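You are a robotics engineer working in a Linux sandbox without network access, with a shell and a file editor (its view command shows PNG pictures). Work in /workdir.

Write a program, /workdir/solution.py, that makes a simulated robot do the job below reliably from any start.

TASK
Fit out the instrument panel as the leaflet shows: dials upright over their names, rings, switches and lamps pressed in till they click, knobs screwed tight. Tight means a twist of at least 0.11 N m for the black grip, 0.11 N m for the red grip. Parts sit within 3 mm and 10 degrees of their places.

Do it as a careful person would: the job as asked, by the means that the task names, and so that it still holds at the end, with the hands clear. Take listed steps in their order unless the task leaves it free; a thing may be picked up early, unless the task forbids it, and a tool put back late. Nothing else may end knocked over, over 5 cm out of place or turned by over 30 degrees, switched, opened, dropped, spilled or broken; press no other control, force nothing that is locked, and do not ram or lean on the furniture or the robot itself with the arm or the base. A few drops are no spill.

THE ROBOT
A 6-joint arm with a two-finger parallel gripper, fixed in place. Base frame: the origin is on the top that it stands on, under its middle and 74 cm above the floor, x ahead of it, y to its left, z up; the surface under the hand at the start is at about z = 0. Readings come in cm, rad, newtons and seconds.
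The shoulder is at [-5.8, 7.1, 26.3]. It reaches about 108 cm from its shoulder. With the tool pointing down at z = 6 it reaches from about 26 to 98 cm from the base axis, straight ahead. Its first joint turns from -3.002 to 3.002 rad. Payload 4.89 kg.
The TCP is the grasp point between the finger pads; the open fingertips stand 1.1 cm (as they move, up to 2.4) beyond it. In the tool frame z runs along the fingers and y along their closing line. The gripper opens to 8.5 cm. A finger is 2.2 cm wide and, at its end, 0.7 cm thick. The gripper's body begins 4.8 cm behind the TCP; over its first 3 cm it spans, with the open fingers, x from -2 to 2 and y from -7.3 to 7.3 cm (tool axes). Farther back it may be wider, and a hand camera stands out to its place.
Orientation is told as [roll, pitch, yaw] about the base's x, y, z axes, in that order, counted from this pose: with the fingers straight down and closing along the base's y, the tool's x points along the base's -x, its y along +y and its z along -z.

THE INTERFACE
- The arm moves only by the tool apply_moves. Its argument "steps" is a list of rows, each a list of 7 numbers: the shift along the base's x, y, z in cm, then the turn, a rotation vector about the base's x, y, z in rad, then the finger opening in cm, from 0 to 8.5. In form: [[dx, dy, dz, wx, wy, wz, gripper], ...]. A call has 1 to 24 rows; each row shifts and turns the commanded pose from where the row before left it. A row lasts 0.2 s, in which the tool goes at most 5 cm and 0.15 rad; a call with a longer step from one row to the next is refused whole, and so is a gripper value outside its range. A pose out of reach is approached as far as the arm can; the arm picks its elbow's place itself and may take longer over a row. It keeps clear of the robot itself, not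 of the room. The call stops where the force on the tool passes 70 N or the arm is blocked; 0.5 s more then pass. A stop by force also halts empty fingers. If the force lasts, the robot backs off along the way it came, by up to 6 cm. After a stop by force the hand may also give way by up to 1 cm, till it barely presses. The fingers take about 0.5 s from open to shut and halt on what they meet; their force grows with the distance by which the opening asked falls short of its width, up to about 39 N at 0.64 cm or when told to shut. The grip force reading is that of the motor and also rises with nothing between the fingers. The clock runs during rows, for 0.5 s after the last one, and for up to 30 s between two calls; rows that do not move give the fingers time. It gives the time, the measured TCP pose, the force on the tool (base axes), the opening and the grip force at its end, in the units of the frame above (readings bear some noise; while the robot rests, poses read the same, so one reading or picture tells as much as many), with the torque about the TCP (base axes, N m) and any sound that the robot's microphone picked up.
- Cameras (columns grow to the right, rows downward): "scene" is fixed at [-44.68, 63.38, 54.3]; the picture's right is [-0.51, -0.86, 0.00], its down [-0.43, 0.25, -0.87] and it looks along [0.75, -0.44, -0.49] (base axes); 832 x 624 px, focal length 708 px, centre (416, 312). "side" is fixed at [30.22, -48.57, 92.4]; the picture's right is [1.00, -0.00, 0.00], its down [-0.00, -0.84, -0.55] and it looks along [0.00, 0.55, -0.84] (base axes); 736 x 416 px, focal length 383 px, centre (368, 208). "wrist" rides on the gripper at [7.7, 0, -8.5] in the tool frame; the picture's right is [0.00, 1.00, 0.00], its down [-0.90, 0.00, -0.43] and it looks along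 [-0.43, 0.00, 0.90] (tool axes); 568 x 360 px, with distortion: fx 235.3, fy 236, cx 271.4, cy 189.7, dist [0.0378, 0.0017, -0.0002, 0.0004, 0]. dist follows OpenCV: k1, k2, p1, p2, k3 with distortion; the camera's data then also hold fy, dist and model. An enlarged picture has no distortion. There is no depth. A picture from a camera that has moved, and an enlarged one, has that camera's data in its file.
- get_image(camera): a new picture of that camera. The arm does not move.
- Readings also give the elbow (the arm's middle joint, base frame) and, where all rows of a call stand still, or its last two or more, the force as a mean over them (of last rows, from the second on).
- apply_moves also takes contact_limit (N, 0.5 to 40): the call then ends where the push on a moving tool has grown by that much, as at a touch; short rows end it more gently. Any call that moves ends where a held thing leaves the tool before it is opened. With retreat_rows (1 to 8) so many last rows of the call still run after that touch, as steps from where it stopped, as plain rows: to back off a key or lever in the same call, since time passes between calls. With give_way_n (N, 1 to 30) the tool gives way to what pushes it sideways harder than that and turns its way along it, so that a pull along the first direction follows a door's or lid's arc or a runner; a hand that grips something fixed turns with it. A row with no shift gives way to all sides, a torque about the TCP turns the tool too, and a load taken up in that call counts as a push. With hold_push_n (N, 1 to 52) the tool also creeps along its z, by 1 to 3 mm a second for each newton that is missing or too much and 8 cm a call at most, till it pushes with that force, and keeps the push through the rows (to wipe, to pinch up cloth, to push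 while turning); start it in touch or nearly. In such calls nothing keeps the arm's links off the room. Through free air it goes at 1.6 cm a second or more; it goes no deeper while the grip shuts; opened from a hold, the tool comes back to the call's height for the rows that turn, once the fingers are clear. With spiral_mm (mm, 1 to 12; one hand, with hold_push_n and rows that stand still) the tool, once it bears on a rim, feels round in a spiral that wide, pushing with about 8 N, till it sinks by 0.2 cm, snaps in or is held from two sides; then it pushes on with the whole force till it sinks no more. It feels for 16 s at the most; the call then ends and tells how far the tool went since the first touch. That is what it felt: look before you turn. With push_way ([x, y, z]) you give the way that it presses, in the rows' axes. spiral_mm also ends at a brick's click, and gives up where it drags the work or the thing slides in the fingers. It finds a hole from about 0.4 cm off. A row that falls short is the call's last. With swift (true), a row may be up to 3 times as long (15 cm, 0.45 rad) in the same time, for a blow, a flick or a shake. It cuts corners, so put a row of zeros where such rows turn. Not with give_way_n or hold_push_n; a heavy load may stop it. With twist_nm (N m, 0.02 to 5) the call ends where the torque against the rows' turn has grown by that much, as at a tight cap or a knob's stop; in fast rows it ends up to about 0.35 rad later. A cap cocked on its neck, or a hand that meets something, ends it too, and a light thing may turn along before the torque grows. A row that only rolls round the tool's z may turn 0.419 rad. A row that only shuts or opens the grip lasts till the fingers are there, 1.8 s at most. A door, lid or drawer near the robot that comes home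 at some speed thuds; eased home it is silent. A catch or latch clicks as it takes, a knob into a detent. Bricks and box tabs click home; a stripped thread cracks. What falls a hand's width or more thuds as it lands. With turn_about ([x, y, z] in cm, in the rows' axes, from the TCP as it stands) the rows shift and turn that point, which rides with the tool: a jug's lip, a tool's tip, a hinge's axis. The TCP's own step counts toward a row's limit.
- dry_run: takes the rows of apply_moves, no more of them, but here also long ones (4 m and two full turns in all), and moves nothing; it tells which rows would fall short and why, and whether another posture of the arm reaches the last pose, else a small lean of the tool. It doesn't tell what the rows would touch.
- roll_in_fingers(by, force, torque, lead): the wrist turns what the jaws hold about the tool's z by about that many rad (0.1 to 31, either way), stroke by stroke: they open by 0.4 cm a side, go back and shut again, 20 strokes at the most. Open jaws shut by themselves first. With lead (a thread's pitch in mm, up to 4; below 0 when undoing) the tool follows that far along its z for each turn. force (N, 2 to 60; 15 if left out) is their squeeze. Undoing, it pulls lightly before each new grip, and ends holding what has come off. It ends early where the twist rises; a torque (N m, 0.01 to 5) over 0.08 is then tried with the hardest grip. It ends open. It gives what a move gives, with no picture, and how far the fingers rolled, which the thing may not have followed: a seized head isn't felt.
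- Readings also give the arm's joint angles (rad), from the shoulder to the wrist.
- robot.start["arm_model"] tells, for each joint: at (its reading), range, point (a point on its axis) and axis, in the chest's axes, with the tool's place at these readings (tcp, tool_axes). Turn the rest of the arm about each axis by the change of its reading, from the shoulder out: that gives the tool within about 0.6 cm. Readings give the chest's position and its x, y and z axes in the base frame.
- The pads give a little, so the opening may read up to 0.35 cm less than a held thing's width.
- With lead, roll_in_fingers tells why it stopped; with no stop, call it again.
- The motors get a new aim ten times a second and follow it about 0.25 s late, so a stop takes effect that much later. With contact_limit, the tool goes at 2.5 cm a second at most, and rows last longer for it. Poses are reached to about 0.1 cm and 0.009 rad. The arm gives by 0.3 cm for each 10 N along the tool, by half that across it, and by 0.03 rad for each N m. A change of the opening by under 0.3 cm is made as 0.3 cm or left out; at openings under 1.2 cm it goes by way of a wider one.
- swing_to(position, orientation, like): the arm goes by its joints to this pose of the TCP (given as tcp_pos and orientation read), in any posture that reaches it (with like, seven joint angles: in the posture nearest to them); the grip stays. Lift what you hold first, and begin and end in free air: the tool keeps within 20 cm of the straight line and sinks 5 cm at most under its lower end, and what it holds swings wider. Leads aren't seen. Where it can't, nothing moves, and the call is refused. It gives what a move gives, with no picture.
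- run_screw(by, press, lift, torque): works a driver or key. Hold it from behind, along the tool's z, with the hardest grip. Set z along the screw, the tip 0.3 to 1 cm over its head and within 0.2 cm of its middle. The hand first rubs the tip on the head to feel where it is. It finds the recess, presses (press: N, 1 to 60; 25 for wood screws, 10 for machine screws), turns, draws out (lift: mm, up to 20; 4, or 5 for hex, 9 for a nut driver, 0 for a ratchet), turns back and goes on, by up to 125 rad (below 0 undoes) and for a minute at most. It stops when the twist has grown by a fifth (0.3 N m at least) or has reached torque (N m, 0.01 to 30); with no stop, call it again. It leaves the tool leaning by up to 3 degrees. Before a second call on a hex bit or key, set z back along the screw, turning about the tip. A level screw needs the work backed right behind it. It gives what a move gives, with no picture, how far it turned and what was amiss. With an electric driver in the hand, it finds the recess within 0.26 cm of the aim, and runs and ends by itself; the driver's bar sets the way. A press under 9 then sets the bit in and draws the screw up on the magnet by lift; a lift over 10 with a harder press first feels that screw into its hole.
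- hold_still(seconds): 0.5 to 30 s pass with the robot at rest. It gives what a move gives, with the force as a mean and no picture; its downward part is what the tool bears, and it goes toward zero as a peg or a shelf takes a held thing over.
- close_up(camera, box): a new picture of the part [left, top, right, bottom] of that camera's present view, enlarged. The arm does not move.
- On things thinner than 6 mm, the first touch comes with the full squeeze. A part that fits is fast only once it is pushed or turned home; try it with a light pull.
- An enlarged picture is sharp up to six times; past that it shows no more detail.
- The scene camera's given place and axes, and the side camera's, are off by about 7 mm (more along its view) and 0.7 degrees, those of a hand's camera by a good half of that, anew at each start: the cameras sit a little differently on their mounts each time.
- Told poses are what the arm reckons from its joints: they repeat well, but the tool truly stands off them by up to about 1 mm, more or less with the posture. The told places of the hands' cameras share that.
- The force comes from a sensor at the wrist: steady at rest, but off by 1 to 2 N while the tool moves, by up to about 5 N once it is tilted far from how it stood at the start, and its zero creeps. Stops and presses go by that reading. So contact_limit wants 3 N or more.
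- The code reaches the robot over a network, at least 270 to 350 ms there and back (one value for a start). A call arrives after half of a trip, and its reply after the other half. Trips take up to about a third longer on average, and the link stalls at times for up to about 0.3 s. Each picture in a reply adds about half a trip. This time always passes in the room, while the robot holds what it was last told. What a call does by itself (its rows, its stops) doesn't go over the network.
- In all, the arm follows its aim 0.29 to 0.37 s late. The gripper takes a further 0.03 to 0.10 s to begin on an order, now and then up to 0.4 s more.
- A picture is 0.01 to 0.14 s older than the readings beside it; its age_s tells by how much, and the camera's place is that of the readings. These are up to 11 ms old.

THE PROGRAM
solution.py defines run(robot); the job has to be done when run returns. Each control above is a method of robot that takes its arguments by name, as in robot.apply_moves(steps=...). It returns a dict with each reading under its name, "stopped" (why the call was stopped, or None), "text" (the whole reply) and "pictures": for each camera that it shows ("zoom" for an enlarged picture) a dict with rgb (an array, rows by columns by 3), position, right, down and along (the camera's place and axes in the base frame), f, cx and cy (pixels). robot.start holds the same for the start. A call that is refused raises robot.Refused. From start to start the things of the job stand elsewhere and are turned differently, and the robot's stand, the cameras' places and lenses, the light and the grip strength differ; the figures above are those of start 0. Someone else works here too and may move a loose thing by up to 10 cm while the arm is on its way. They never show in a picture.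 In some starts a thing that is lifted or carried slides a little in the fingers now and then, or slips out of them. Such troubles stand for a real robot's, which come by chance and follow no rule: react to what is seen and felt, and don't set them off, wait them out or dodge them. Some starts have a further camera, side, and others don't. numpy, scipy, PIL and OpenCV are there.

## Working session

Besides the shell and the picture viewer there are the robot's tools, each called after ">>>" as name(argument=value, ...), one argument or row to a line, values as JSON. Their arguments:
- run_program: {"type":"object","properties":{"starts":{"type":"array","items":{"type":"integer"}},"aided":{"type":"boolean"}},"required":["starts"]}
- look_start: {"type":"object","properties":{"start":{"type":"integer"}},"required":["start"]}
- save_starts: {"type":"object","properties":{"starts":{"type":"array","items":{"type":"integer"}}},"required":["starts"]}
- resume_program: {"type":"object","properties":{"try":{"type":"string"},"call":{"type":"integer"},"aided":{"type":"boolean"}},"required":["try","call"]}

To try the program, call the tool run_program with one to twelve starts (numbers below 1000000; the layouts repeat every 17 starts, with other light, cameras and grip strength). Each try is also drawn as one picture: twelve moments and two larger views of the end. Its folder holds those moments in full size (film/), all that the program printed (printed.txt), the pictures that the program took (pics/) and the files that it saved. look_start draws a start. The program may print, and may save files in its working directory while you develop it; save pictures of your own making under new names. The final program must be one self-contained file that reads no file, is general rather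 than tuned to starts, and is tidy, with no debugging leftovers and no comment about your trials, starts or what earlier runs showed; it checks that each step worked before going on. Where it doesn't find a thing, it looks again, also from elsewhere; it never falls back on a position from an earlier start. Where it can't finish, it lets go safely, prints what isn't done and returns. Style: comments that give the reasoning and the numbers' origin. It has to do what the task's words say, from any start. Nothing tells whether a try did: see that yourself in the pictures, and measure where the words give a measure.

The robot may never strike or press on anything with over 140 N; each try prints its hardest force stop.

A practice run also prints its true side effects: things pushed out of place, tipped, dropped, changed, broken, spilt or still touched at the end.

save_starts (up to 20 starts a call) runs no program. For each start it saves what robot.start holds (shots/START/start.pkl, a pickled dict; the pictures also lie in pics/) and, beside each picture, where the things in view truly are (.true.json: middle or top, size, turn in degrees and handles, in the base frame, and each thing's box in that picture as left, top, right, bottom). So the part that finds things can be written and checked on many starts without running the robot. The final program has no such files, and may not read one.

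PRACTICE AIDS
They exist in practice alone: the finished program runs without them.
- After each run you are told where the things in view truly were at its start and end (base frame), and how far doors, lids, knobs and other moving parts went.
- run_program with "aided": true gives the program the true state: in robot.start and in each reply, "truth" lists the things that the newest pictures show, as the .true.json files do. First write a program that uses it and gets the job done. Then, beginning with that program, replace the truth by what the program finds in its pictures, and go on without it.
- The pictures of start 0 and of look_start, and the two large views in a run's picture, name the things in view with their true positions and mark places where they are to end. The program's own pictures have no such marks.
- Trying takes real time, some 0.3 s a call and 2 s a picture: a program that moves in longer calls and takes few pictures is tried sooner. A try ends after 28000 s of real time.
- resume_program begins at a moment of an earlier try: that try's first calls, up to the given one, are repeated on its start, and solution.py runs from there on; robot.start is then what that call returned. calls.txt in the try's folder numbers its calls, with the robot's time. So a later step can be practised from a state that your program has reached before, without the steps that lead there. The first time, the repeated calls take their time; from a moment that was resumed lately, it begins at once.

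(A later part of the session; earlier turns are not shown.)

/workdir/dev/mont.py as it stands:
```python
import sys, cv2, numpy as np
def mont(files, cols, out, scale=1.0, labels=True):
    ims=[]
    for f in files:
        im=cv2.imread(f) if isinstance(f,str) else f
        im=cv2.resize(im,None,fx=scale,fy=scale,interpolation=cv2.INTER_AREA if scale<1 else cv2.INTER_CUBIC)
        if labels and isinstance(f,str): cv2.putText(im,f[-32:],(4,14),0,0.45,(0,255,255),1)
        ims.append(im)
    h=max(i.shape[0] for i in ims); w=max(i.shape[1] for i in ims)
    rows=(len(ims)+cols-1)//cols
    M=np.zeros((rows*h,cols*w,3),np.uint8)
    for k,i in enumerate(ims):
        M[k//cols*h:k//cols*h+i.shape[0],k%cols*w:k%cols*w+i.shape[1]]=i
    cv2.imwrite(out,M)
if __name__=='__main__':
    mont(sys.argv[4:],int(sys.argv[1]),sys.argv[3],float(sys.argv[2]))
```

```bash
cd /workdir && cat src/30_panel.py src/40_parts.py
```

```text
# ---------------------------------------------------------------------------------------------
# The panel
# ---------------------------------------------------------------------------------------------

# The panel's drawing, measured from pictures: x to the reader's right, y up, from the keyhole.
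PANEL_TOP, STUD_TOP = 3.9, 6.85
DIAL_SEATS = {"fuel": (-13.7, 0.2), "speed": (-7.8, 6.0), "horizon": (0.0, 7.2),
              "altitude": (7.8, 6.0), "engine": (13.7, 0.2)}
DIAL_HOLE = 2.11
LAMP_SEATS = {"red": (-4.5, 0.0), "green": (4.5, 0.0)}
STUDS = {"black": (-10.5, -5.5), "red": (10.5, -5.5)}
SLOTS = [(-4.5, -5.02), (0.0, -5.02), (4.5, -5.02)]
SLOT_HALF = (0.64, 0.94)
PANEL_OUTLINE = np.r_[[[18.0, -7.9]], unit(np.linspace(0, np.pi, 19)) * [18.0, 11.6], [[-18.0, -7.9]]]


def panel_edges(holes=tuple(DIAL_SEATS), slots=tuple(SLOTS), lamps=True, studs=True):
    """Points on the panel's sharp edges with their normals, in the panel's frame."""
    circles = [(DIAL_SEATS[name], DIAL_HOLE) for name in holes]
    if lamps:
        circles += [(seat, r) for seat in LAMP_SEATS.values() for r in (1.36, 1.04)]
    if studs:
        circles += [(seat, 1.21) for seat in STUDS.values()]
    around = unit(np.arange(32) * np.pi / 16)
    points = [np.array(centre) + r * around for centre, r in circles]
    normals = [around] * len(circles)
    for centre in slots:
        for normal in unit(np.arange(4) * np.pi / 2):
            along = np.linspace(-0.7, 0.7, 5)[:, None] * [-normal[1], normal[0]]
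            points.append(centre + (normal + along) * SLOT_HALF)
            normals.append(np.tile(normal, (5, 1)))
    return np.concatenate(points), np.concatenate(normals)


def strongest_edges(view, points, normals, reach):
    """The pixel of the strongest colour change within `reach` along each 3D normal."""
    steps = np.linspace(-reach, reach, 41)
    uv = view.project(points[:, None] + steps[:, None] * normals[:, None])
    change = np.linalg.norm(gaussian_filter1d(view.sample(uv), 1.5, axis=1, order=1, mode="nearest"), axis=2)
    peak = change.argmax(1)
    good = view.inside(uv).all(1) & (peak > 2) & (peak < 38) & (change.max(1) > 0.8)
    row, peak = np.arange(len(peak)), np.clip(peak, 1, 39)
    before, top, after = change[row, peak - 1], change[row, peak], change[row, peak + 1]
    between = 0.5 * (before - after) / (before - 2 * top + after - 1e-9)
    return uv[row, peak] + between[:, None] * (uv[row, peak + 1] - uv[row, peak - 1]) / 2, good


class Panel:
    def __init__(self, origin, angle):
        self.origin, self.angle = np.array(origin, float), float(angle)

    def to_base(self, xy):
        return np.asarray(xy, float) @ turn2(self.angle).T + self.origin

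    def from_base(self, xy):
        return (np.asarray(xy, float)[..., :2] - self.origin) @ turn2(self.angle)


def align_edges(view, panel, points, normals):
    """Where the panel's edge points lie in one picture.  Tries all the shifts, turns and sizes that
    a rough pose and an uncalibrated camera leave open, so as not to settle on a neighbouring edge."""
    field = edge_field(plan_view(view, panel.origin, 24.0, 0.08, PANEL_TOP, 0.12), 0.08, 0.5)
    shifts = level_grid((0, 0), 2.1, 0.15).reshape(-1, 1, 2)
    trials = []
    for angle in panel.angle + np.linspace(-0.06, 0.06, 7):
        ways = unit(2 * (np.arctan2(normals[::2, 1], normals[::2, 0]) + angle))
        for size in np.linspace(0.94, 1.06, 7):
            placed = size * points @ turn2(angle).T
            scores = (sample(field, (placed[::2] + shifts + 24.0) / 0.08) * ways).sum((1, 2))
            trials.append((scores.max(), panel.origin + placed + shifts[scores.argmax()]))
    return max(trials, key=lambda trial: trial[0])[1]


def fit_panel(pictures, panel, error, edges, calibrate=False):
    """Fits the panel's pose, and if asked the camera's mounting error, to edges in pictures.
    Returns both, and the share of the edge points in view that lie within 0.6 mm."""
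    points, normals = edges
    x = np.r_[panel.origin, panel.angle, error]
    free = 9 if calibrate else 3
    # The priors are the stated sizes of the mounting error: 4 mm and 0.4 degrees.
    prior = 0.03 / np.array([0.4] * 3 + [0.007] * 3)

    def misses(y, found):
        y = np.r_[y, x[free:]]
        trial = Panel(y[:2], y[2])
        return np.concatenate([((trial.from_base(View(picture, y[3:]).on_level(uv, PANEL_TOP)) - points[good])
                                * normals[good]).sum(1) for picture, uv, good in found] + [y[3:free] * prior[:free - 3]])

    for attempt, reach in enumerate((0.25, 0.25, 0.2, 0.15)):
        trial, found, in_view = Panel(x[:2], x[2]), [], 0
        for picture in pictures:
            view = View(picture, x[3:])
            placed = align_edges(view, trial, *edges) if calibrate and attempt == 0 else trial.to_base(points)
            placed = at_height(placed, PANEL_TOP)
            uv, good = strongest_edges(view, placed, at_height(normals @ turn2(x[2]).T, 0.0), reach)
            in_view += view.inside(view.project(placed), 8).sum()
            if good.any():
                found.append((picture, uv[good], good))
        if not found:
            return panel, error, 0.0
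        x[:free] = least_squares(misses, x[:free], args=(found,), loss="soft_l1" if attempt == 0 else "cauchy",
                                 f_scale=reach / 4, x_scale="jac").x
    return Panel(x[:2], x[2]), x[3:], (abs(misses(x[:free], found)) < 0.06).sum() / max(in_view, 60)


def hidden_by_hand(view, points):
    """Whether the fingers or the gripper's body stand between the hand camera and the points."""
    if not hasattr(view, "tool_R"):
        return np.zeros(points.shape[:-1], bool)
    if not hasattr(view, "hand_mask"):
        mask = np.zeros(view.rgb.shape[:2], np.uint8)
        reach, half = tip_reach(view.gap), view.gap / 2
        pad = [(x, y, z) for x in (-1.15, 1.15) for y in (half - 0.03, half + 1.45) for z in (reach + 0.05, reach - 4)]
        link = [(x, y, z) for x in (-2, 2) for y, z in ((half, reach - 3.7), (half + 3.3, reach - 4), (7, -7), (0, -7))]
        body = [(x, y, z) for x in (-2.1, 2.1) for y in (0, 4) for z in (-4.6, -7)]
        for corners in (pad, link, body):
            for side in (1, -1):
                uv = view.project(np.array(corners) * [1, side, 1] @ view.tool_R.T + view.tool_p)
                cv2.fillConvexPoly(mask, cv2.convexHull(np.clip(uv, -9e3, 9e3).round().astype(np.int32)), 255)
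        view.hand_mask = mask
    return sample(view.hand_mask, view.project(points)) > 0


def in_sight(view, points):
    ahead = (points - view.c) @ view.R[:, 2] > 1
    return ahead & view.inside(view.project(points)) & ~hidden_by_hand(view, points)


def bench_colour(colours):
    """The bench is the commonest bright, nearly grey surface; its colour shows the light's cast."""
    colours = colours.reshape(-1, 3)
    brightest = colours.max(1)
    grey = colours[(np.ptp(colours, axis=1) < 0.3 * brightest) & (brightest > 0.6 * np.percentile(brightest, 90))]
    return np.median(grey if len(grey) > 20 else colours, axis=0) + 1


def spot_panel(view, centre, half, step):
    """The best match of the panel's green shape within a square: (score up to 1, Panel)."""
    grid = level_grid(centre, half, step)
    points = at_height(grid, PANEL_TOP)
    seen = in_sight(view, points)
    if seen.sum() < 100:
        return 0.0, None
    colours = view.sample(view.project(points))
    logs = np.log((colours + 4) / bench_colour(colours[seen]))
    # Against the bench the paint is less than 0.7 as bright and some 15 % greener.
    green = np.clip((logs[..., 1] - (logs[..., 0] + logs[..., 2]) / 2 - 0.04) / 0.06, 0, 1) * (logs[..., 1] < -0.3)
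    evidence = ((2 * green - 1) * seen).astype(np.float32)
    best = (0.0, None)
    for angle in np.arange(0, 2 * np.pi, np.radians(4)):
        local = level_grid((0, 0), 23.0, step) @ turn2(angle)
        outside = prism(PANEL_OUTLINE, -1, 1).distance(at_height(local, 0.0))
        paint = outside < 0
        for seat in DIAL_SEATS.values():
            paint &= np.linalg.norm(local - seat, axis=-1) > DIAL_HOLE
        bare = ~paint & (outside < 2.5)
        kernel = (paint / paint.sum() - bare / bare.sum()) / 2
        score = cv2.filter2D(evidence, -1, kernel.astype(np.float32), borderType=cv2.BORDER_CONSTANT)
        if score.max() > best[0]:
            best = (float(score.max()), Panel(grid[np.unravel_index(score.argmax(), score.shape)], angle))
    return best


# ---------------------------------------------------------------------------------------------
# The parts, and how to find them in a picture
# ---------------------------------------------------------------------------------------------

def turned(profile):
    """Points on a body of revolution, from (radius, height) pairs."""
    return np.concatenate([at_height(r * unit(np.arange(24) * np.pi / 12), z) for r, z in profile])


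def slab(profile, half_y):
    """Corners of an upright plate, from (half width along x, height) pairs."""
    return np.array([(sx * x, sy * half_y, z) for x, z in profile for sx in (-1, 1) for sy in (-1, 1)])


# The parts' shapes where they stand at first, measured from pictures; heights from the bench.
# Toggles, lenses and the key stand in racks 2 cm high, with their stems sunk in them.
GAUGE_FACE, RING_TOP, RACK_TOP = 3.27, 1.4, 2.0
SHAPES = {
    "gauge": turned([(2.05, 0.0), (2.4, 2.1), (2.4, 3.4)]),
    "ring": turned([(2.77, 0.0), (2.77, 1.2), (2.59, RING_TOP)]),
    "toggle": slab([(0.85, RACK_TOP), (0.85, 2.9)], 1.2),
    "lens": turned([(0.87, 2.3), (0.87, 2.9), (0.8, 3.23), (0.62, 3.51), (0.33, 3.7)]),
    "key": slab([(0.5, RACK_TOP), (1.2, 2.7), (1.2, 3.9), (0.5, 4.6)], 0.3),
    "knob": turned([(1.3, 0.0), (1.3, 1.3), (1.05, 1.65), (0.55, 1.87)]),
}
GAUGES = [name + " gauge" for name in DIAL_SEATS]
COLOURED = ["toggle", "red lens", "green lens", "red knob", "black knob", "starter key"]


class Part:
    """An upright part; `z` tells how much higher it stands than where it is at first."""

    def __init__(self, name, xy, angle=0.0, score=0.0, z=0.0):
        self.name, self.xy, self.angle, self.score = name, np.array(xy, float), float(angle), float(score)
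        self.kind, self.z = name.split()[-1], z

    @property
    def points(self):
        return SHAPES[self.kind] @ turn3(self.angle).T + at_height(self.xy, self.z)

    @property
    def radius(self):
        return np.linalg.norm(SHAPES[self.kind][:, :2], axis=1).max()

    @property
    def middle(self):
        heights = self.points[:, 2]
        return at_height(self.xy, (heights.min() + heights.max()) / 2)


def summits(score, floor, apart):
    """Indices of the local maxima over `floor`, highest first."""
    top = cv2.dilate(score, np.ones((2 * apart + 1,) * 2, np.uint8))
    found = np.argwhere((score >= top) & (score > floor))
    return [tuple(index) for index in found[np.argsort(-score[tuple(found.T)])]]


# --- Dials: their faces are matched against drawings, in polar coordinates -------------------

FACE_RADII, FACE_ANGLES = np.arange(0.2, 2.36, 0.1), np.arange(120) * np.pi / 60
FACE_POINTS = FACE_RADII[:, None, None] * unit(FACE_ANGLES)
FACE_BLUR = 0.11


def draw_face(name):
    """A dial's face at 50 px a cm, upright, y growing with the rows; sizes measured from pictures."""
    black, white = (30, 30, 30), (215, 212, 200)
    image = np.full((261, 261, 3), black, np.uint8)

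    def fill(points, colour):
        cv2.fillPoly(image, [np.round((np.array(points) * 50 + 130) * 16).astype(np.int32)], colour, cv2.LINE_AA, 4)

    def band(inner, outer, first, last, colour):
        around = unit(np.radians(90 - np.linspace(first, last, 60)))    # degrees clockwise from up
        fill(np.r_[inner * around, outer * around[::-1]], colour)

    def bar(half, y, thick, colour):
        fill([(-half, y - thick / 2), (half, y - thick / 2), (half, y + thick / 2), (-half, y + thick / 2)], colour)

    ink, needle = white, None
    if name == "horizon":
        band(0, 2.23, -90, 90, (65, 135, 195))
        band(0, 2.23, 90, 270, (120, 68, 38))
        for half, y, thick in ((2.23, 0, 0.07), (0.33, 0.4, 0.04), (0.5, 0.8, 0.04), (0.33, -0.4, 0.04)):
            bar(half, y, thick, white)
        bar(1.1, -0.04, 0.12, (220, 140, 30))
    elif name == "altitude":
        ink, needle = black, 0
        band(0, 2.23, -180, 180, white)
        for tick in range(0, 360, 18):
            band(1.47, 1.97, tick - 1.2, tick + 1.2, black)
    else:
        colour, span, ticks, needle = {"fuel": ((220, 175, 30), 81, 5, 35), "speed": ((45, 155, 70), 135, 11, -50),
                                       "engine": ((205, 45, 40), 135, 11, 55)}[name]
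        band(1.5, 1.92, -span, span, colour)
        for tick in np.linspace(-span, span, ticks):
            band(1.45, 1.95, tick - 1.3, tick + 1.3, white)
    if needle is not None:
        fill(np.array([(0, 1.6), (0.13, 0), (0, -0.35), (-0.13, 0)]) @ turn2(-np.radians(needle)).T, ink)
        band(0, 0.2, -180, 180, (120, 120, 120))
    # Once blurred, the name is a bar about half ink; longer names are set smaller.
    behind = image[80, 130].astype(float)
    bar(0.9, -0.97, 1.95 / len(name) + 0.02, tuple((behind + 0.45 * (np.array(ink) - behind)).tolist()))
    return image


def face_spectrum(polar):
    """Brightness and two colour differences, the latter counted double, without their means and
    scaled to length one (so that glare and shade drop out); then the spectrum round the circle."""
    r, g, b = np.moveaxis(polar, -1, 0)
    values = np.stack([(r + g + b) / 3, r - g, g - b], -3)
    values = (values - values.mean((-1, -2), keepdims=True)) * np.sqrt(FACE_RADII)[:, None]
    values /= np.sqrt((values ** 2).sum((-1, -2, -3), keepdims=True)) + 1e-6
    return np.fft.rfft(values, axis=-1)


FACES = np.array([face_spectrum(sample(cv2.GaussianBlur(draw_face(name).astype(np.float32), (0, 0), 50 * FACE_BLUR),
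                                       FACE_POINTS * 50 + 130)) for name in DIAL_SEATS])


def fit_gauge(view, xy, z=0.0, reach=0.7):
    """The dial that best matches the picture near xy; its score is a correlation, up to 1."""
    image = plan_view(view, xy, 3.4, 0.05, z + GAUGE_FACE, FACE_BLUR)
    shift = np.zeros(2)
    for step in reach / np.array([2.0, 5.0, 15.0]):
        shifts = level_grid(shift, 2 * step, step).reshape(-1, 2)
        seen = face_spectrum(sample(image, (shifts[:, None, None] + FACE_POINTS + 3.4) / 0.05))
        match = np.fft.irfft(np.einsum("scrk,fcrk->sfk", seen, FACES.conj()), axis=-1)
        index, face, turn = np.unravel_index(match.argmax(), match.shape)
        shift = shifts[index]
    before, top, after = match[index, face].take([turn - 1, turn, turn + 1], mode="wrap")
    turn += 0.5 * (before - after) / (before - 2 * top + after - 1e-9)
    return Part(GAUGES[face], xy + shift, turn * FACE_ANGLES[1], top, z)


# --- Rings: chrome mirrors its surroundings, so only the direction of its edges is reliable --

def roundness(field, step, inner, outer):
    """How well the edges in a band round each point run along circles about it, from -1 to 1."""
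    x, y = np.moveaxis(level_grid((0, 0), outer, step), -1, 0)
    band = (np.hypot(x, y) >= inner) & (np.hypot(x, y) <= outer)
    kernel = (unit(2 * np.arctan2(y, x)) * band[..., None] / band.sum()).astype(np.float32)
    return sum(cv2.filter2D(field[..., k], -1, kernel[..., k], borderType=cv2.BORDER_CONSTANT) for k in (0, 1))


# Its circles as (radius, height, weight), measured from pictures: the two edges of the flat top, the
# lip, the inner and the outer foot; and the middle of the top, where there is no edge.
RING_CIRCLES = np.array([(2.61, RING_TOP, 1), (2.24, RING_TOP, 1), (2.11, 1.28, 1), (2.45, 0, 1), (2.77, 0, 1), (2.43, RING_TOP, -1.5)])


def fit_ring(view, xy, z=0.0, reach=0.7):
    """The ring near xy, by those of its circles that are in sight; the score tells how round they are."""
    image = plan_view(view, xy, 4.6, 0.04, z + RING_TOP, 0.05)
    angles = np.arange(72) * np.pi / 36
    dy, dx = np.gradient(np.log(image.mean(-1) + 12))
    slopes = np.dstack([dx, dy]).astype(np.float32)
    radii, heights, weights = np.repeat(RING_CIRCLES, len(angles), axis=0).T
    normals = np.tile(unit(angles), (len(RING_CIRCLES), 1))
    points = view.on_level(view.project(at_height(xy + radii[:, None] * normals, z + heights)), z + RING_TOP) - xy
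    shown = (heights > 0) | (abs(np.linalg.norm(points, axis=1) - 2.42) > 0.4) & (
        (np.linalg.norm(points, axis=1) < 2.42) == (radii < 2.6))
    points, normals, weights = points[shown], normals[shown], weights[shown]
    shift = np.zeros(2)
    for step, count in ((0.05, round(reach / 0.05)), (0.0125, 4)):
        shifts = level_grid(shift, count * step, step).reshape(-1, 2)
        values = sample(slopes, (shifts[:, None] + points + 4.6) / 0.04)
        across, along = (values * normals).sum(-1), (values * normals[:, ::-1] * [1, -1]).sum(-1)
        shift = shifts[((np.sqrt(abs(across)) - np.sqrt(abs(along))) @ weights).argmax()]
    band = shift + np.arange(2.0, 2.81, 0.05)[:, None, None] * unit(angles)
    radial = (sample(edge_field(image, 0.04, 0.5), (band + 4.6) / 0.04) * unit(2 * angles)).sum(-1)
    # The worst third of the way round counts as much as the whole, so that an arc is no ring.
    thirds = np.convolve(np.tile(radial.mean(0), 2), np.ones(24) / 24, "valid")
    return Part("bezel ring", xy + shift, 0.0, (thirds.min() + thirds.mean()) / 2, z)


# --- Plain-coloured parts: their outline is fitted to where their colour ends ----------------

def tint(name, colours):
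    """How strongly colours (with the bench's as 1, 1, 1) are those of a part; its usual
    surroundings, bench or wood, lie about 1 lower."""
    r, g, b = np.moveaxis(np.log(colours + 0.06), -1, 0)
    if name.startswith("red"):
        return (r - g - 0.7 * np.maximum(g - b, 0)) / 0.8
    if name.startswith("green"):
        return (g - np.maximum(r, b)) / 0.6
    if name == "starter key":
        return np.minimum((r - g) / 0.24, (g - b) / 0.37)
    return -np.maximum(np.maximum(r, g), b) / 0.9


def outline(view, points, count=48):
    """Evenly spread pixels on the outline of a convex body, and the outward normals there."""
    hull = cv2.convexHull(view.project(points).astype(np.float32))[:, 0].astype(float)
    sides = np.roll(hull, -1, 0) - hull
    ends = np.cumsum(np.linalg.norm(sides, axis=1))
    along = (np.arange(count) + 0.5) * ends[-1] / count
    side = np.searchsorted(ends, along)
    ways = sides[side] / np.linalg.norm(sides[side], axis=1, keepdims=True)
    return hull[side] + sides[side] - ways * (ends[side] - along)[:, None], ways[:, ::-1] * [1, -1]


def fit_outline(view, part, white, reach=0.7, turns=(0.0,)):
    """Shifts and turns a part till its colour is inside the outline and not outside."""
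    feature = tint(part.name, view.smooth / white).astype(np.float32)
    pixel = pixel_size(view, part.middle)
    for step, widths, spread in ((reach / 4, (0.2, 0.35), turns), (reach / 12, (0.08, 0.16), (-0.1, 0, 0.1)),
                                 (reach / 36, (0.04, 0.08, 0.16), (-0.06, -0.03, 0, 0.03, 0.06))):
        places = level_grid(part.xy, 4 * step, step).reshape(-1, 2)
        shifts = view.project(at_height(places, part.middle[2])) - view.project(part.middle)
        widths = np.maximum(np.array(widths) / pixel, np.arange(len(widths)) * 0.6 + 1.2)[:, None, None]
        trials = []
        for turn in spread if part.kind in ("toggle", "key") else (0.0,):
            uv, normals = outline(view, Part(part.name, part.xy, part.angle + turn, z=part.z).points)
            inside, outside = (sample(feature, shifts[:, None, None] + uv + side * widths * normals) for side in (-1, 1))
            scores = np.tanh(1.5 * (inside - outside)).mean((1, 2))
            trials.append(Part(part.name, places[scores.argmax()], part.angle + turn, scores.max(), part.z))
        part = max(trials, key=lambda trial: trial.score)
    uv, _ = outline(view, part.points)
    inward = np.array([0.2, 0.45, 0.7])[:, None, None] * (uv.mean(0) - uv)
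    if np.median(sample(feature, uv + inward)) < (1.7 if part.kind == "key" else 0.55):
        part.score = 0.0
    return part


def on_rack(view, part, white):
    """Whether there is wood round a part: a fifth redder than the bench, and a third less blue."""
    uv, normals = outline(view, part.points)
    r, g, b = np.log(view.sample(uv + normals * 0.35 / pixel_size(view, part.middle)) / white + 0.06).T
    return np.mean((r - g > 0.11) & (r - g < 0.4) & (g - b > 0.18)) > 0.3


# --- All parts in a picture ------------------------------------------------------------------

def apart(view, part, others):
    """Whether a part's place in the picture is not already taken by one of the others."""
    here = tuple(view.project(part.middle).tolist())
    return all(cv2.pointPolygonTest(outline(view, other.points)[0].astype(np.float32), here, False) < 0
               and np.linalg.norm(other.xy - part.xy) > 0.7 * (other.radius + part.radius) for other in others)


def find_parts(view, white, usable, angle):
    """The loose parts in a picture.  `usable` tells which 3D points the picture shows on the open
    bench; toggles and the key, which look alike from two sides, get the turn nearest `angle`."""
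    rays = view.rays(level_grid(view.size / 2, view.size / 2, 20.0).reshape(-1, 2))
    ground = view.c[:2] + rays[:, :2] * (view.c[2] / np.maximum(-rays[:, 2], 0.55))[:, None]
    centre, half, step = (ground.min(0) + ground.max(0)) / 2, np.ptp(ground, axis=0) / 2 + 2, 0.125
    grid = level_grid(centre, half, step)

    def places(score, floor, z):
        xy = np.array([grid[index] for index in summits(score, floor, 8)]).reshape(-1, 2)
        return xy[usable(at_height(xy, z))][:14] if len(xy) else xy

    found = []

    def keep(trials):
        for part in sorted(trials, key=lambda part: -part.score):
            if part.score > SURE[part.kind] and apart(view, part, found):
                found.append(part)

    field = edge_field(plan_view(view, centre, half, step, GAUGE_FACE, 0.12), step, 0.8)
    score = np.maximum(roundness(field, step, 1.4, 2.5), roundness(field, step, 2.05, 2.55))
    keep(fit_gauge(view, xy) for xy in places(score, 0.15, GAUGE_FACE))
    trials = []
    for name in COLOURED:
        model = Part(name, centre, angle)
        z, blur = model.middle[2], 0.6 * model.radius / step
        feature = tint(name, plan_view(view, centre, half, step, z, 0.12) / white).astype(np.float32)
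        score = cv2.GaussianBlur(feature, (0, 0), blur) - cv2.GaussianBlur(feature, (0, 0), 2 * blur)
        for xy in places(score, 0.1, z):
            if apart(view, Part(name, xy), found):
                part = fit_outline(view, Part(name, xy, angle), white, turns=np.arange(-6, 6) * np.pi / 12)
                if part.kind != "toggle" or on_rack(view, part, white):
                    trials.append(part)
    keep(trials)
    field = edge_field(plan_view(view, centre, half, step, RING_TOP, 0.12), step, 0.4)
    keep(fit_ring(view, xy) for xy in places(roundness(field, step, 2.0, 2.8), 0.2, RING_TOP))
    return found


SURE = {"gauge": 0.64, "ring": 0.23, "toggle": 0.5, "lens": 0.6, "key": 0.6, "knob": 0.66}
```

```bash
cd /workdir && cat src/50_bench.py; cat dev/devlog.py dev/run.py dev/fake.py dev/prod.py dev/exp6.py
```

```text
# ---------------------------------------------------------------------------------------------
# The bench
# ---------------------------------------------------------------------------------------------

OVER_ALL = 9.0      # clears every part, loose or fitted: the knobs end highest, at 7.6
ON_RACKS = ("toggle", "lens", "key")
SEARCH_MIDDLE, SEARCH_HALF = np.array([0.0, -7.0]), np.array([62.0, 31.0])   # the bench, in the panel's frame


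class Bench:
    """What is known of the bench: the panel, the loose parts, and how to look for them."""

    def __init__(self, arm, mover):
        self.arm, self.mover, self.kin = arm, mover, arm.kin
        self.panel, self.white = None, None
        self.parts, self.racks, self.fitted = [], [], []

    def set_panel(self, panel, spare=0.0):
        """Takes the panel's pose, with the leaflet that leans back behind it and the wall."""
        self.panel = panel

        def behind(normals, offsets):
            normals = np.array(normals, float) @ turn3(panel.angle).T
            return Solid(normals, np.array(offsets) + spare + normals[:, :2] @ panel.origin)

        leaflet = behind([(0, -1, 0.45), (1, 0, 0), (-1, 0, 0), (0, 0, 1)], [-14, 22, 22, 28])
        self.kin.tall = [leaflet, behind([(0, -1, 0)], [-37])]
        self.mover.solids = STAND + self.kin.tall
        self.mover.floor = OVER_ALL
        self.mover.swing_bearing = self.kin.bearing(panel.origin)

    def go_over_panel(self, xy, z, turn):
        """Goes to the lowest pose in reach over a place on the panel; `turn` counts from its up."""
        return any(self.mover.reach(Pose(at_height(self.panel.to_base(xy), z + lift), self.panel.angle + np.pi / 2 + turn))
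                   for lift in (0, 3, 6, 10))

    def measure_panel(self, guess):
        """Looks at a guessed panel from above, then fits it and the camera's mounting together."""
        self.set_panel(guess, spare=4.0)
        if not any(self.go_over_panel((0, 0), 27, turn) for turn in (0.0, 0.8, -0.8)):
            return False
        view = self.arm.look()
        score, panel = spot_panel(view, guess.origin, 32, 0.4)
        if score < 0.35:
            return False
        self.set_panel(panel, spare=1.0)
        beside = at_height(panel.to_base(level_grid((0, -5), (40, 15), 1.0)), 0.0)
        self.white = bench_colour(view.sample(view.project(beside[in_sight(view, beside)])))
        pictures = [self.arm.look(at_height(panel.to_base(PANEL_OUTLINE), PANEL_TOP)).picture]
        # Headings all round tell the camera's shift from the panel's; heights tell it from a tilt.
        for xy, z, turn in (((0, 5), 14, 0.0), ((-12, 0), 14, 1.2), ((-6, 0), 20, 2.2), ((12, 0), 14, -1.2), ((6, 0), 20, -2.2)):
            if self.go_over_panel(xy, z, turn):
                around = level_grid(panel.to_base(np.array(xy) * 0.7), 9.0, 9.0)
                pictures.append(self.arm.look(at_height(around, PANEL_TOP)).picture)
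        panel, error, share = fit_panel(pictures, panel, np.zeros(6), panel_edges(), calibrate=True)
        print("panel", panel.origin, panel.angle, error, share, len(pictures))
        if share < 0.65 or len(pictures) < 4:
            return False
        self.arm.camera_error = error
        self.set_panel(panel)
        self.board = prism(panel.to_base(PANEL_OUTLINE), 0.0, PANEL_TOP)
        return True

    def panel_guesses(self):
        """The start pictures first, then the hand camera from high poses all round."""
        guesses = [spot_panel(View(picture), (35, 0), 100, 0.8) for picture in self.arm.robot.start["pictures"].values()]
        yield from (panel for score, panel in sorted(guesses, key=lambda guess: -guess[0]) if score > 0.25)
        for bearing in (0.0, 0.7, -0.7, 1.4, -1.4):
            self.kin.tall, self.mover.solids, self.mover.floor = [], list(STAND), 32.0
            pose = Pose(at_height(self.kin.shoulder[:2] + 33 * unit(bearing), 42.0), bearing)
            if self.mover.reach(pose):
                score, panel = spot_panel(self.arm.look(), pose.p, 60, 0.8)
                if score > 0.25:
                    yield panel

    def find_panel(self):
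        self.arm.go(self.arm.pose.at(max(self.arm.p[2], 38.0)))    # above the leaflet, wherever it stands
        if not any(self.measure_panel(guess) for guess in self.panel_guesses()):
            raise Trouble("the panel was not found")
        self.plan_survey()

    def plan_survey(self):
        """Works out which bench cells each of a set of viewpoints shows well."""
        local = level_grid(SEARCH_MIDDLE, SEARCH_HALF - 2, 3.0).reshape(-1, 2)
        away = prism(PANEL_OUTLINE, -1, 1).distance(at_height(local, 0.0))
        cells = at_height(self.panel.to_base(local), 1.0)
        free = (away > 1) & (np.min([solid.distance(cells) for solid in self.mover.solids], axis=0) > 1)
        self.cells, self.likely = cells[free], np.exp(-away[free] / 15)
        self.unseen = np.ones(len(self.cells))
        self.viewpoints = []
        for xy in level_grid((0, -10), (50, 20), 10.0).reshape(-1, 2):
            for turn in np.arange(8) * np.pi / 4:
                pose = Pose(at_height(self.panel.to_base(xy), 23.0), self.panel.angle + turn)
                if self.kin.allows(pose, USUAL, 0.1) is None or clearance(self.mover.skin([pose]), self.mover.solids) < 3:
                    continue
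                self.viewpoints.append((pose, self.shown(self.arm.view_from(pose), self.cells)))

    def shown(self, view, points, slant=1.0):
        """Whether parts at these points would be in full view, within a slant from the plumb line."""
        good = np.linalg.norm(points[:, :2] - view.c[:2], axis=1) < slant * (view.c[2] - points[:, 2])
        for shift in at_height(2.6 * unit(np.arange(4) * np.pi / 2), 0.0):
            good &= in_sight(view, points + shift)
        for solid in self.mover.solids + [self.board]:
            good &= ~solid.hides(view.c, points)
        return good

    def look(self):
        """Takes a picture from where the hand stands, and brings the list of parts up to date."""
        view = self.arm.look()

        def usable(points):
            local = self.panel.from_base(points)
            return (self.shown(view, points, 1.15) & (abs(local - SEARCH_MIDDLE) < SEARCH_HALF).all(-1)
                    & (self.board.distance(at_height(points, 1.0)) > 0.7))

        found = find_parts(view, self.white, usable, self.panel.angle)
        for old in self.parts:
            if any(new.name == old.name and np.linalg.norm(new.xy - old.xy) < 2 for new in found):
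                continue
            # Glare may hide a part once; a dial that was seen elsewhere has been moved.
            if self.shown(view, old.middle[None], 0.8)[0]:
                old.score /= 2
            if old.score > SURE[old.kind] / 2 and all(np.linalg.norm(new.xy - old.xy) > 2 for new in found):
                found.append(old)
            elif old.kind == "gauge" and old.score > SURE["gauge"] / 2 and all(new.name != old.name for new in found):
                found = [new for new in found if new.kind != "ring" or np.linalg.norm(new.xy - old.xy) > 2] + [old]
        self.parts = found
        for part in found:
            if part.kind in ON_RACKS and all(rack.distance(at_height(part.xy, 1.0)) > -0.5 for rack in self.racks):
                self.racks.append(block(part.xy, self.panel.angle, (2.3, 1.55), 0.0, RACK_TOP))

    def look_around(self, near=None):
        """Looks from the viewpoint that shows most of what is least well seen, or of what lies
        round a place."""
        likely = self.likely if near is None else np.exp(-np.linalg.norm(self.cells[:, :2] - near, axis=1) / 6)

        def worth(viewpoint):
            pose, shown = viewpoint
            way = abs(self.kin.joints(pose, USUAL) - self.arm.reading["joint angles"]).max()
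            return (likely * self.unseen)[shown].sum() / (1 + way / 12)

        for pose, shown in sorted(self.viewpoints, key=worth, reverse=True)[:30]:
            if self.mover.reach(pose, USUAL, OPEN):
                self.unseen[shown] *= 0.04
                return self.look()
        raise Trouble("no viewpoint is in reach")

    def named(self, name):
        return [part for part in self.parts if part.name == name]

    def search(self, names, near=None):
        """Looks around till a part for each of the names is known; False if the bench has been
        gone over twice in vain."""
        self.unseen[:] = 1.0
        for _ in range(16):
            if all(len(self.named(name)) >= names.count(name) for name in names):
                return True
            self.look_around(near if self.unseen.min() > 1e-3 else None)
        return False

    def obstacles(self, but=None):
        """Everything that the fingers might meet."""
        posts = [post(part.xy, part.radius, 0.0, 4.6 if part.kind == "toggle" else part.points[:, 2].max())
                 for part in self.parts if part is not but]
        studs = [post(self.panel.to_base(xy), 0.6, 0.0, STUD_TOP) for xy in STUDS.values()]
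        return self.mover.solids + self.racks + [self.board] + posts + studs + self.fitted


import pickle, sys, time
LOG=[]; OUT=[]
_print=print
def say(*a):
    OUT.append(' '.join(str(x) for x in a))
def print(*a):
    say(*a); _print(*a)
_call=Arm.call
def call(self,name,**k):
    r=_call(self,name,**k)
    o={a:b for a,b in k.items() if a not in ('steps','position','orientation','like')}
    f=sys._getframe(1); st=[]
    while f and len(st)<2:
        if f.f_code.co_name not in ('rows','go','call','<genexpr>','<lambda>'): st.append(f.f_code.co_name)
        f=f.f_back
    say('#%d'%CALLS[0],name[:5],'/'.join(st),'t',r['time_s'],'p',r['tcp_pos'],'o',r['orientation'],'F',r.get('mean force',r['contact_force']),'T',r['ft_torque'],'gap',r['finger_gap'],r['gripper_force'],o or '')
    std=('time_s','tcp_pos','orientation','contact_force','ft_torque','finger_gap','gripper_force','joint','elbow','chest','mean force','stops so far')
    for l in r['text'].split('\n'):
        if not l.startswith(std): say('    >>',l.replace("; the commanded pose now lies on the row's line, as far along as the tool got",''))
    return r
Arm.call=call
CALLS=[0]
_look=Arm.look
def look(self,around=None,tag=None):
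    truth={}
    for n in ('get_image','close_up'):
        pass
    v=_look(self,around)
    tag=tag or sys._getframe(1).f_code.co_name
    LOG.append(dict(pic=v.picture,err=self.camera_error.copy(),tool_p=v.tool_p,tool_R=v.tool_R,gap=v.gap,truth=LAST[0].get('truth'),tag=tag,t=LAST[0].get('time_s')))
    say('   [pic %d %s]'%(len(LOG)-1,tag))
    return v
Arm.look=look
LAST=[{}]; EXTRA={}
class Spy:
    def __init__(s,r): s._r=r; s.start=r.start; s.Refused=r.Refused
    def __getattr__(s,n):
        f=getattr(s._r,n)
        def g(**k):
            CALLS[0]+=1; r=f(**k); LAST[0]=r; return r
        return g
def save():
    pickle.dump(LOG,open('log.pkl','wb')); pickle.dump(EXTRA,open('extra.pkl','wb')); open('trace.txt','w').write('\n'.join(OUT)+'\n')
def scene_zoom(arm,P,half,tag='',cam='scene'):
    v=View(arm.robot.start['pictures'][cam]); uv=v.project(P); h=half*v.f[0]/np.linalg.norm(P-v.c)
    b=np.clip([uv[0]-h*1.33,uv[1]-h,uv[0]+h*1.33,uv[1]+h],0,[*v.size,*v.size])
    try: r=arm.robot.close_up(camera=cam,box=[int(x) for x in b])
    except arm.robot.Refused as e: say('no zoom',e); return
    LOG.append(dict(pic=r['pictures']['zoom'],tag='scene '+tag,tool_p=arm.p,tool_R=arm.R,err=None,truth=r.get('truth')))
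    say('   [pic %d scene %s]'%(len(LOG)-1,tag))


_fp=Bench.find_panel
def fp(self):
    _fp(self); EXTRA['panel']=(self.panel.origin,self.panel.angle); EXTRA['white']=self.white
Bench.find_panel=fp
def print(*a): say('==',*a); SHORT.append(' '.join(str(x) for x in a))
SHORT=[]
def run(robot):
    try: work(Spy(robot))
    finally:
        save(); open('short.txt','w').write('\n'.join(SHORT)+'\n')
# kinematic stand-in to exercise the planners offline
from prod import *
from lay import truth, frame
class Fake:
    class Refused(Exception): pass
    def __init__(s,n):
        s.start=pickle.load(open(f'/workdir/shots/{n}/start.pkl','rb')); s.K=Kinematics(s.start)
        s.p=np.array(s.start['tcp_pos'],float); s.R=tool_axes(s.start['orientation']); s.post=1; s.gap=8.5; s.t=0; s.width=0; s.swings=0
    def reply(s):
        pose=Pose(s.p,np.arctan2(-s.R[0,1],s.R[1,1]),np.arctan2(s.R[2,0],-s.R[2,2])); q=s.K.joints(pose,s.post)
        return {'tcp_pos':s.p.tolist(),'orientation':Rotation.from_matrix(s.R@FINGERS_DOWN).as_euler('xyz').tolist(),'contact_force':[0,0,0],'finger_gap':max(s.gap,s.width),'joint angles':list(q if q is not None else [0,0,0,1,0,s.post,0]),'stopped':None,'text':'heard: snap','time_s':round(s.t,1)}
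    def apply_moves(s,steps,**k):
        assert len(steps)<=24
        for r in steps:
            assert np.linalg.norm(r[:3])<=5 and np.linalg.norm(r[3:6])<=.15,r
            s.p=s.p+r[:3]; s.R=Rotation.from_rotvec(r[3:6]).as_matrix()@s.R; s.gap=r[6]; s.t+=.2
        s.t+=1; return s.reply()
    def dry_run(s,steps): return {'text':'every row is in reach'}
    def swing_to(s,position,orientation,like):
        s.p=np.array(position); s.R=tool_axes(orientation); s.post=1 if like[5]>0 else -1; s.t+=3; s.swings+=1/3; return s.reply()
    def roll_in_fingers(s,**k):
        r=s.reply(); r['text']='fingers rolled: 30\nstopped: rose to the torque'; s.width=0; s.gap=3.8; return s.reply()|{'text':r['text']}
def trial(n,shuffle=None):
    R=Fake(n); F=Fitter(R); B=F.bench; T=truth(n); o,X,Y,a=frame(T); P=Panel(o-10*Y,a)
    F.arm.go(F.arm.pose.at(38)); B.set_panel(P); B.board=prism(P.to_base(PANEL_OUTLINE),0,PANEL_TOP); B.plan_survey()
    B.parts=[Part(t['name'],t['centre'][:2],np.radians(t['yaw']),1) for t in T]+[Part('red knob',P.to_base((-41.5,8)),0,1),Part('black knob',P.to_base((40.6,9)),0,1)]
    B.racks=[block(P.to_base((x,10)),a,(6.8,1.55),0,2) for x in (-32,32)]
    if shuffle: shuffle(B)
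    B.look=lambda:None
    def cl(part): R.width=HANDLING[part.kind].width; return Part(part.name,part.xy,part.angle,1,part.z)
    F.close_look=cl; out=[]
    g=F.grip
    def grip(part,pose,way): out.append('%s%s%s(%.1f)'%(part.kind[0],'F' if way.posture<0 else '','~%.2f'%pose.lean if pose.lean else '',way.cost)); return g(part,pose,way)
    F.grip=grip; sw=F.mover.swing; sd=F.set_down
    def swing():
        out.append('SW' if F.held else 'sw'); return sw()
    F.mover.swing=swing
    def set_down(): out.append('DOWN'); sd()
    F.set_down=set_down
    for name,s in steps():
        try: F.fit(name,P.to_base(s))
        except Trouble as e: out.append('!!%s: %s'%(name,e)); F.let_go(8); F.arm.go(F.arm.pose.at(13))
    return 'swings %d t %d '%(round(R.swings),R.t)+' '.join(out)
if __name__=='__main__':
    import time,builtins
    pr=builtins.print; builtins.print=lambda *a,**k:None
    for n in (map(int,sys.argv[1].split(',')) if len(sys.argv)>1 else range(17)):
        t=time.time(); r=trial(n); pr(n,'%.0fs'%(time.time()-t),r)
import sys,glob,pickle
sys.path.insert(0,'/workdir/dev')
for _f in sorted(glob.glob('/workdir/src/*.py')): exec(compile(open(_f).read(),_f,'exec'))
from mont import mont
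from show import rundir
def log(n): return pickle.load(open(rundir(str(n))+'/log.pkl','rb'))
def lview(l,err='own'):
    v=View(l['pic'],l['err'] if isinstance(err,str) else err); v.tool_p=l.get('tool_p'); v.tool_R=l.get('tool_R'); v.gap=l.get('gap'); return v
def dortho(v,c,ang,z,hw,hh,res):
    xs=np.arange(-hw,hw+1e-6,res); ys=np.arange(hh,-hh-1e-6,-res)
    P=np.stack(np.meshgrid(xs,ys),-1)@turn2(ang).T+np.asarray(c)[:2]
    return np.clip(sample(v.rgb,v.project(at_height(P,z))),0,255).astype(np.uint8)[...,::-1].copy()

def extra(n): return pickle.load(open(rundir(str(n))+'/extra.pkl','rb'))
def white_of(L): return np.median([bench_colour(l['pic']['rgb'][::4,::4].astype(float)) for l in L if l['tag']=='look_around'],axis=0)
def draw_part(im,v,p,col=(0,255,255),rise=0):
    uv,_=outline(v,p.points+[0,0,rise],40)
    for q in uv: cv2.circle(im,tuple(np.round(q*16).astype(int).tolist()),12,col,-1,cv2.LINE_AA,4)

_fp=Bench.find_panel
def fp(self):
    _fp(self); EXTRA['panel']=(self.panel.origin,self.panel.angle); EXTRA['white']=self.white
Bench.find_panel=fp
def print(*a): say('==',*a); SHORT.append(' '.join(str(x) for x in a))
SHORT=[]
def probe(arm,tag):
    pose=arm.pose; side=pose.R[:,1]; out=[]; f0=arm.force; p0=arm.p
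    for s in (1,-1):
        arm.go(pose.shifted(s*0.25*side),step=0.125,rest=2)
        out.append('%+d: F %s moved %.2f dz %.2f'%(s,(arm.force-f0)@np.c_[side,[0,0,1]].round(1),(arm.p-p0)@side,arm.p[2]-p0[2]))
    arm.go(pose)
    print('   probe',tag,out)
def exp(robot):
    F=Fitter(robot); B=F.bench; arm=F.arm
    B.find_panel(); B.search([n for n,_ in steps()])
    for name,seat,off in (('black knob',STUDS['black'],(0.75,0)),('toggle',SLOTS[0],(2.2,0)),('starter key',(0,0),(0,2.0)),('red lens',LAMP_SEATS['red'],(0,1.6)),('fuel gauge',DIAL_SEATS['fuel'],(0.7,0)),('bezel ring',DIAL_SEATS['fuel'],(0.7,0))):
        print(name); seat=B.panel.to_base(seat)
        F.pick(name,seat); part=F.held; how=HANDLING[part.kind]
        way=F.go_above(F.ways_to_seat(part,F.grasp,seat)); top=way.back[-1]
        d=at_height(turn2(B.panel.angle)@off,0.)
        arm.settle(top.shifted(d)); arm.go(arm.pose.at(way.pose.p[2]),step=.15,contact_limit=5,rest=0)
        print('  on the rim at %.2f'%(arm.p[2]-way.pose.p[2]),arm.force); 
        arm.rows(arm.still(3),hold_push_n=3); probe(arm,'rim')
        arm.go(arm.pose.at(top.p[2])); arm.settle(top)
        arm.go(arm.pose.at(way.pose.p[2]-.2),step=.15,contact_limit=5,rest=0)
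        print('  in at %.2f'%(arm.p[2]-way.pose.p[2]),arm.force); probe(arm,'in')
        arm.rows(arm.still(3),hold_push_n=10,spiral_mm=4,push_way=[0,0,-1]); print('  spiral %.2f'%(arm.p[2]-way.pose.p[2]),arm.reading['stopped'],arm.reading['text'].count('two sides'))
        F.ease(); probe(arm,'after spiral')
        F.let_go(way.gap); F.rise(11.5)
        F.close_look(Part(name,seat,B.panel.angle,z=how.rise))
def run(robot):
    try: exp(Spy(robot))
    finally:
        save(); open('short.txt','w').write('\n'.join(SHORT)+'\n')
```

```bash
cd /workdir && ls runs && cat runs/016*/short.txt; cat dev/show.py dev/slides.py; ls runs/016*
```

```text
002_start2
003_start2
004_start1
005_start1
006_start6
007_start6
008_start14
009_start14
010_start14
011_start13
011_start3
011_start8
012_start107
012_start211
012_start316
012_start418
012_start522
013_start13
013_start14
013_start8
014_start1004
014_start1006
014_start1009
014_start1011
014_start1012
014_start1013
014_start1016
014_start1019
015_start1006
016_start1017
panel [33.48882555 30.04422989] 4.714553091306667 [ 0.4867576  -0.08788261  0.1758687   0.00489965  0.0019256  -0.00134584] 0.8935483870967742 6
black knob
  seen black knob [ 42.46 -12.58] -90 0.72 lean 0.0 1
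  on the rim at 0.61 [-0.6 -0.4  0.7]
   probe rim ['+1: F [-0.869  0.27 ] moved 0.25 dz -0.01', '-1: F [0.28 0.18] moved -0.18 dz -0.03']
  in at 0.12 [-0.9 -0.7  0.1]
   probe in ['+1: F [-7.888  0.79 ] moved 0.02 dz 0.00', '-1: F [ 9.422 -0.55 ] moved -0.00 dz 0.00']
  spiral 0.11 stopped in row 3: it sank and bears again, or is held from two sides; the commanded pose is now the measured one 1
   probe after spiral ['+1: F [-4.114  0.28 ] moved 0.05 dz 0.00', '-1: F [ 7.48 -1.26] moved -0.06 dz 0.07']
toggle
  seen toggle [43.48 66.54] -90 0.84 lean 0.0 1
  on the rim at 1.50 [ 0.4 -0.6 -0.5]
   probe rim ['+1: F [-0.78  0.32] moved 0.21 dz 0.01', '-1: F [ 1.53 -0.61] moved -0.17 dz 0.03']
  in at 0.14 [ 0.7 -0.4 -0.5]
   probe in ['+1: F [-6.91  1.26] moved 0.07 dz 0.00', '-1: F [ 1.93 -0.21] moved -0.09 dz 0.01']
  spiral 0.01 stopped in row 3: it sank and bears again, or is held from two sides; the commanded pose is now the measured one 1
   probe after spiral ['+1: F [-6.67  1.16] moved 0.01 dz 0.00', '-1: F [ 6.2  -1.32] moved -0.01 dz 0.00']
starter key
  seen starter key [43.54 -1.94] -90 0.00 lean 0.0 1
  seen starter key [43.47 -1.94] -90 0.95 lean 0.0 1
  on the rim at 1.12 [ 0.4 -1.1  0.3]
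   probe rim ['+1: F [-0.68 -0.24] moved 0.15 dz -0.03', '-1: F [0.57 0.03] moved -0.19 dz -0.01']
  in at 0.00 [ 0.1 -0.8  0. ]
   probe in ['+1: F [-2.34 -0.67] moved 0.16 dz 0.01', '-1: F [5.42 1.48] moved -0.02 dz -0.01']
  spiral 0.02 stopped in row 3: it sank and bears again, or is held from two sides; the commanded pose is now the measured one 1
   probe after spiral ['+1: F [-2.62 -0.65] moved 0.14 dz -0.01', '-1: F [5.55 1.17] moved -0.02 dz -0.02']
red lens
  seen red lens [43.49 -6.43] -90 0.83 lean 0.0 1
  on the rim at 1.19 [ 0.1 -1.3 -0.1]
   probe rim ['+1: F [-0.87  2.19] moved 0.25 dz 0.00', '-1: F [3.  1.7] moved -0.13 dz 0.02']
  in at 0.12 [ 0.1 -1.   0.1]
   probe in ['+1: F [-5.93  0.43] moved 0.02 dz 0.00', '-1: F [ 3.8  -0.95] moved -0.15 dz 0.03']
  spiral 0.13 stopped in row 3: it sank and bears again, or is held from two sides; the commanded pose is now the measured one 1
   probe after spiral ['+1: F [-3.3  -0.22] moved 0.11 dz -0.02', '-1: F [ 8.25 -1.11] moved -0.03 dz 0.01']
fuel gauge
  seen fuel gauge [36.04 49.93] -67 0.94 lean 0.0 1
  on the rim at 2.20 [ 0.2  0.2 -0.3]
   probe rim ['+1: F [-1.72  1.62] moved 0.15 dz 0.00', '-1: F [1.058 1.16 ] moved -0.23 dz 0.04']
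  in at -0.02 [ 0.2 -0.3  0. ]
   probe in ['+1: F [-3.88  0.33] moved 0.08 dz 0.01', '-1: F [5.306 0.11 ] moved -0.09 dz 0.05']
  spiral -0.02 None 0
   probe after spiral ['+1: F [-8.962  0.69 ] moved 0.02 dz 0.02', '-1: F [ 6.588 -1.27 ] moved -0.11 dz 0.00']
bezel ring
  seen bezel ring [36.69  5.41] 0 0.35 lean 0.0 1
  on the rim at 1.21 [-0.5 -0.8  0.5]
   probe rim ['+1: F [-0.79 -0.61] moved 0.23 dz -0.06', '-1: F [2.24 0.37] moved -0.21 dz -0.02']
  in at 0.27 [ 0.1 -1.3 -0.7]
   probe in ['+1: F [-8.09  0.46] moved 0.08 dz -0.04', '-1: F [3.4  0.39] moved -0.10 dz 0.04']
  spiral 0.13 stopped in row 3: it sank and bears again, or is held from two sides; the commanded pose is now the measured one 1
   probe after spiral ['+1: F [-5.28  0.19] moved 0.10 dz 0.00', '-1: F [5.35 0.32] moved -0.05 dz 0.04']
import sys,pickle,cv2,glob,numpy as np
sys.path.insert(0,'/workdir/dev')
from mont import mont
def rundir(a):
    a=str(a)
    if a=='last': return sorted(glob.glob('/workdir/runs/*'))[-1]
    if ':' in a: n,s=a.split(':'); return '/workdir/runs/%03d_start%s'%(int(n),s)
    return glob.glob('/workdir/runs/%03d_*'%int(a))[0]
if __name__=='__main__':
    cols=int(sys.argv[2]); W=int(sys.argv[3]); ims=[]
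    for run in sys.argv[1].split(','):
        L=pickle.load(open(rundir(run)+'/log.pkl','rb')); idx=[]
        for a in sys.argv[4:]:
            if a[0].isdigit():
                a=a.split('-'); idx+=list(range(int(a[0]),int(a[-1])+1))
            else: idx+=[i for i,l in enumerate(L) if a in l['tag']]
        for i in idx:
            if i>=len(L): continue
            im=L[i]['pic']['rgb'][...,::-1]; s=min(W/im.shape[1],W*.7/im.shape[0]); im=cv2.resize(im,None,fx=s,fy=s,interpolation=cv2.INTER_AREA if s<1 else cv2.INTER_CUBIC)
            cv2.putText(im,'%d %s'%(i,L[i]['tag']),(4,14),0,0.5,(0,255,255),1); ims.append(im)
    mont(ims,cols,'/workdir/dev/m1.png')
# slides of held parts by the truth: consecutive pictures with a part in the jaws
from prod import *
import os
for d in sorted(glob.glob('/workdir/runs/%03d_*'%int(sys.argv[1]))):
    L=pickle.load(open(d+'/log.pkl','rb')); prev=None; out=[]
    for i,l in enumerate(L):
        if not l.get('truth') or 'gap' not in l: continue
        t=min(l['truth'],key=lambda t:np.linalg.norm(np.array(t['centre'])-l['tool_p']))
        v=np.array(t['centre'])-l['tool_p']; R=l['tool_R']; h=np.arctan2(-R[0,1],R[1,1])
        k=t['name'].split()[-1]; k='knob' if k=='grip' else k
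        if np.linalg.norm(v)<4.5 and abs(l['gap']-HANDLING[k].width)<.3:
            cur=(t['name'],np.r_[turn2(-h)@v[:2],v[2]],np.radians(t['yaw'])-h,t.get('tilt'),i)
            if prev and prev[0]==cur[0] and prev[4]==i-1:
                dd=cur[1]-prev[1]; da=np.degrees(wrap(cur[2]-prev[2]))
                if abs(dd).max()>.2 or abs(da)>2.5 or cur[3]>2: out.append('%d %s %s turn %.0f tilt %s'%(i,cur[0],dd.round(2),da,cur[3]))
            prev=cur
    print(os.path.basename(d),out)
calls.txt
extra.pkl
film
film.png
log.pkl
pics
printed.txt
short.txt
solution.py
trace.txt
```

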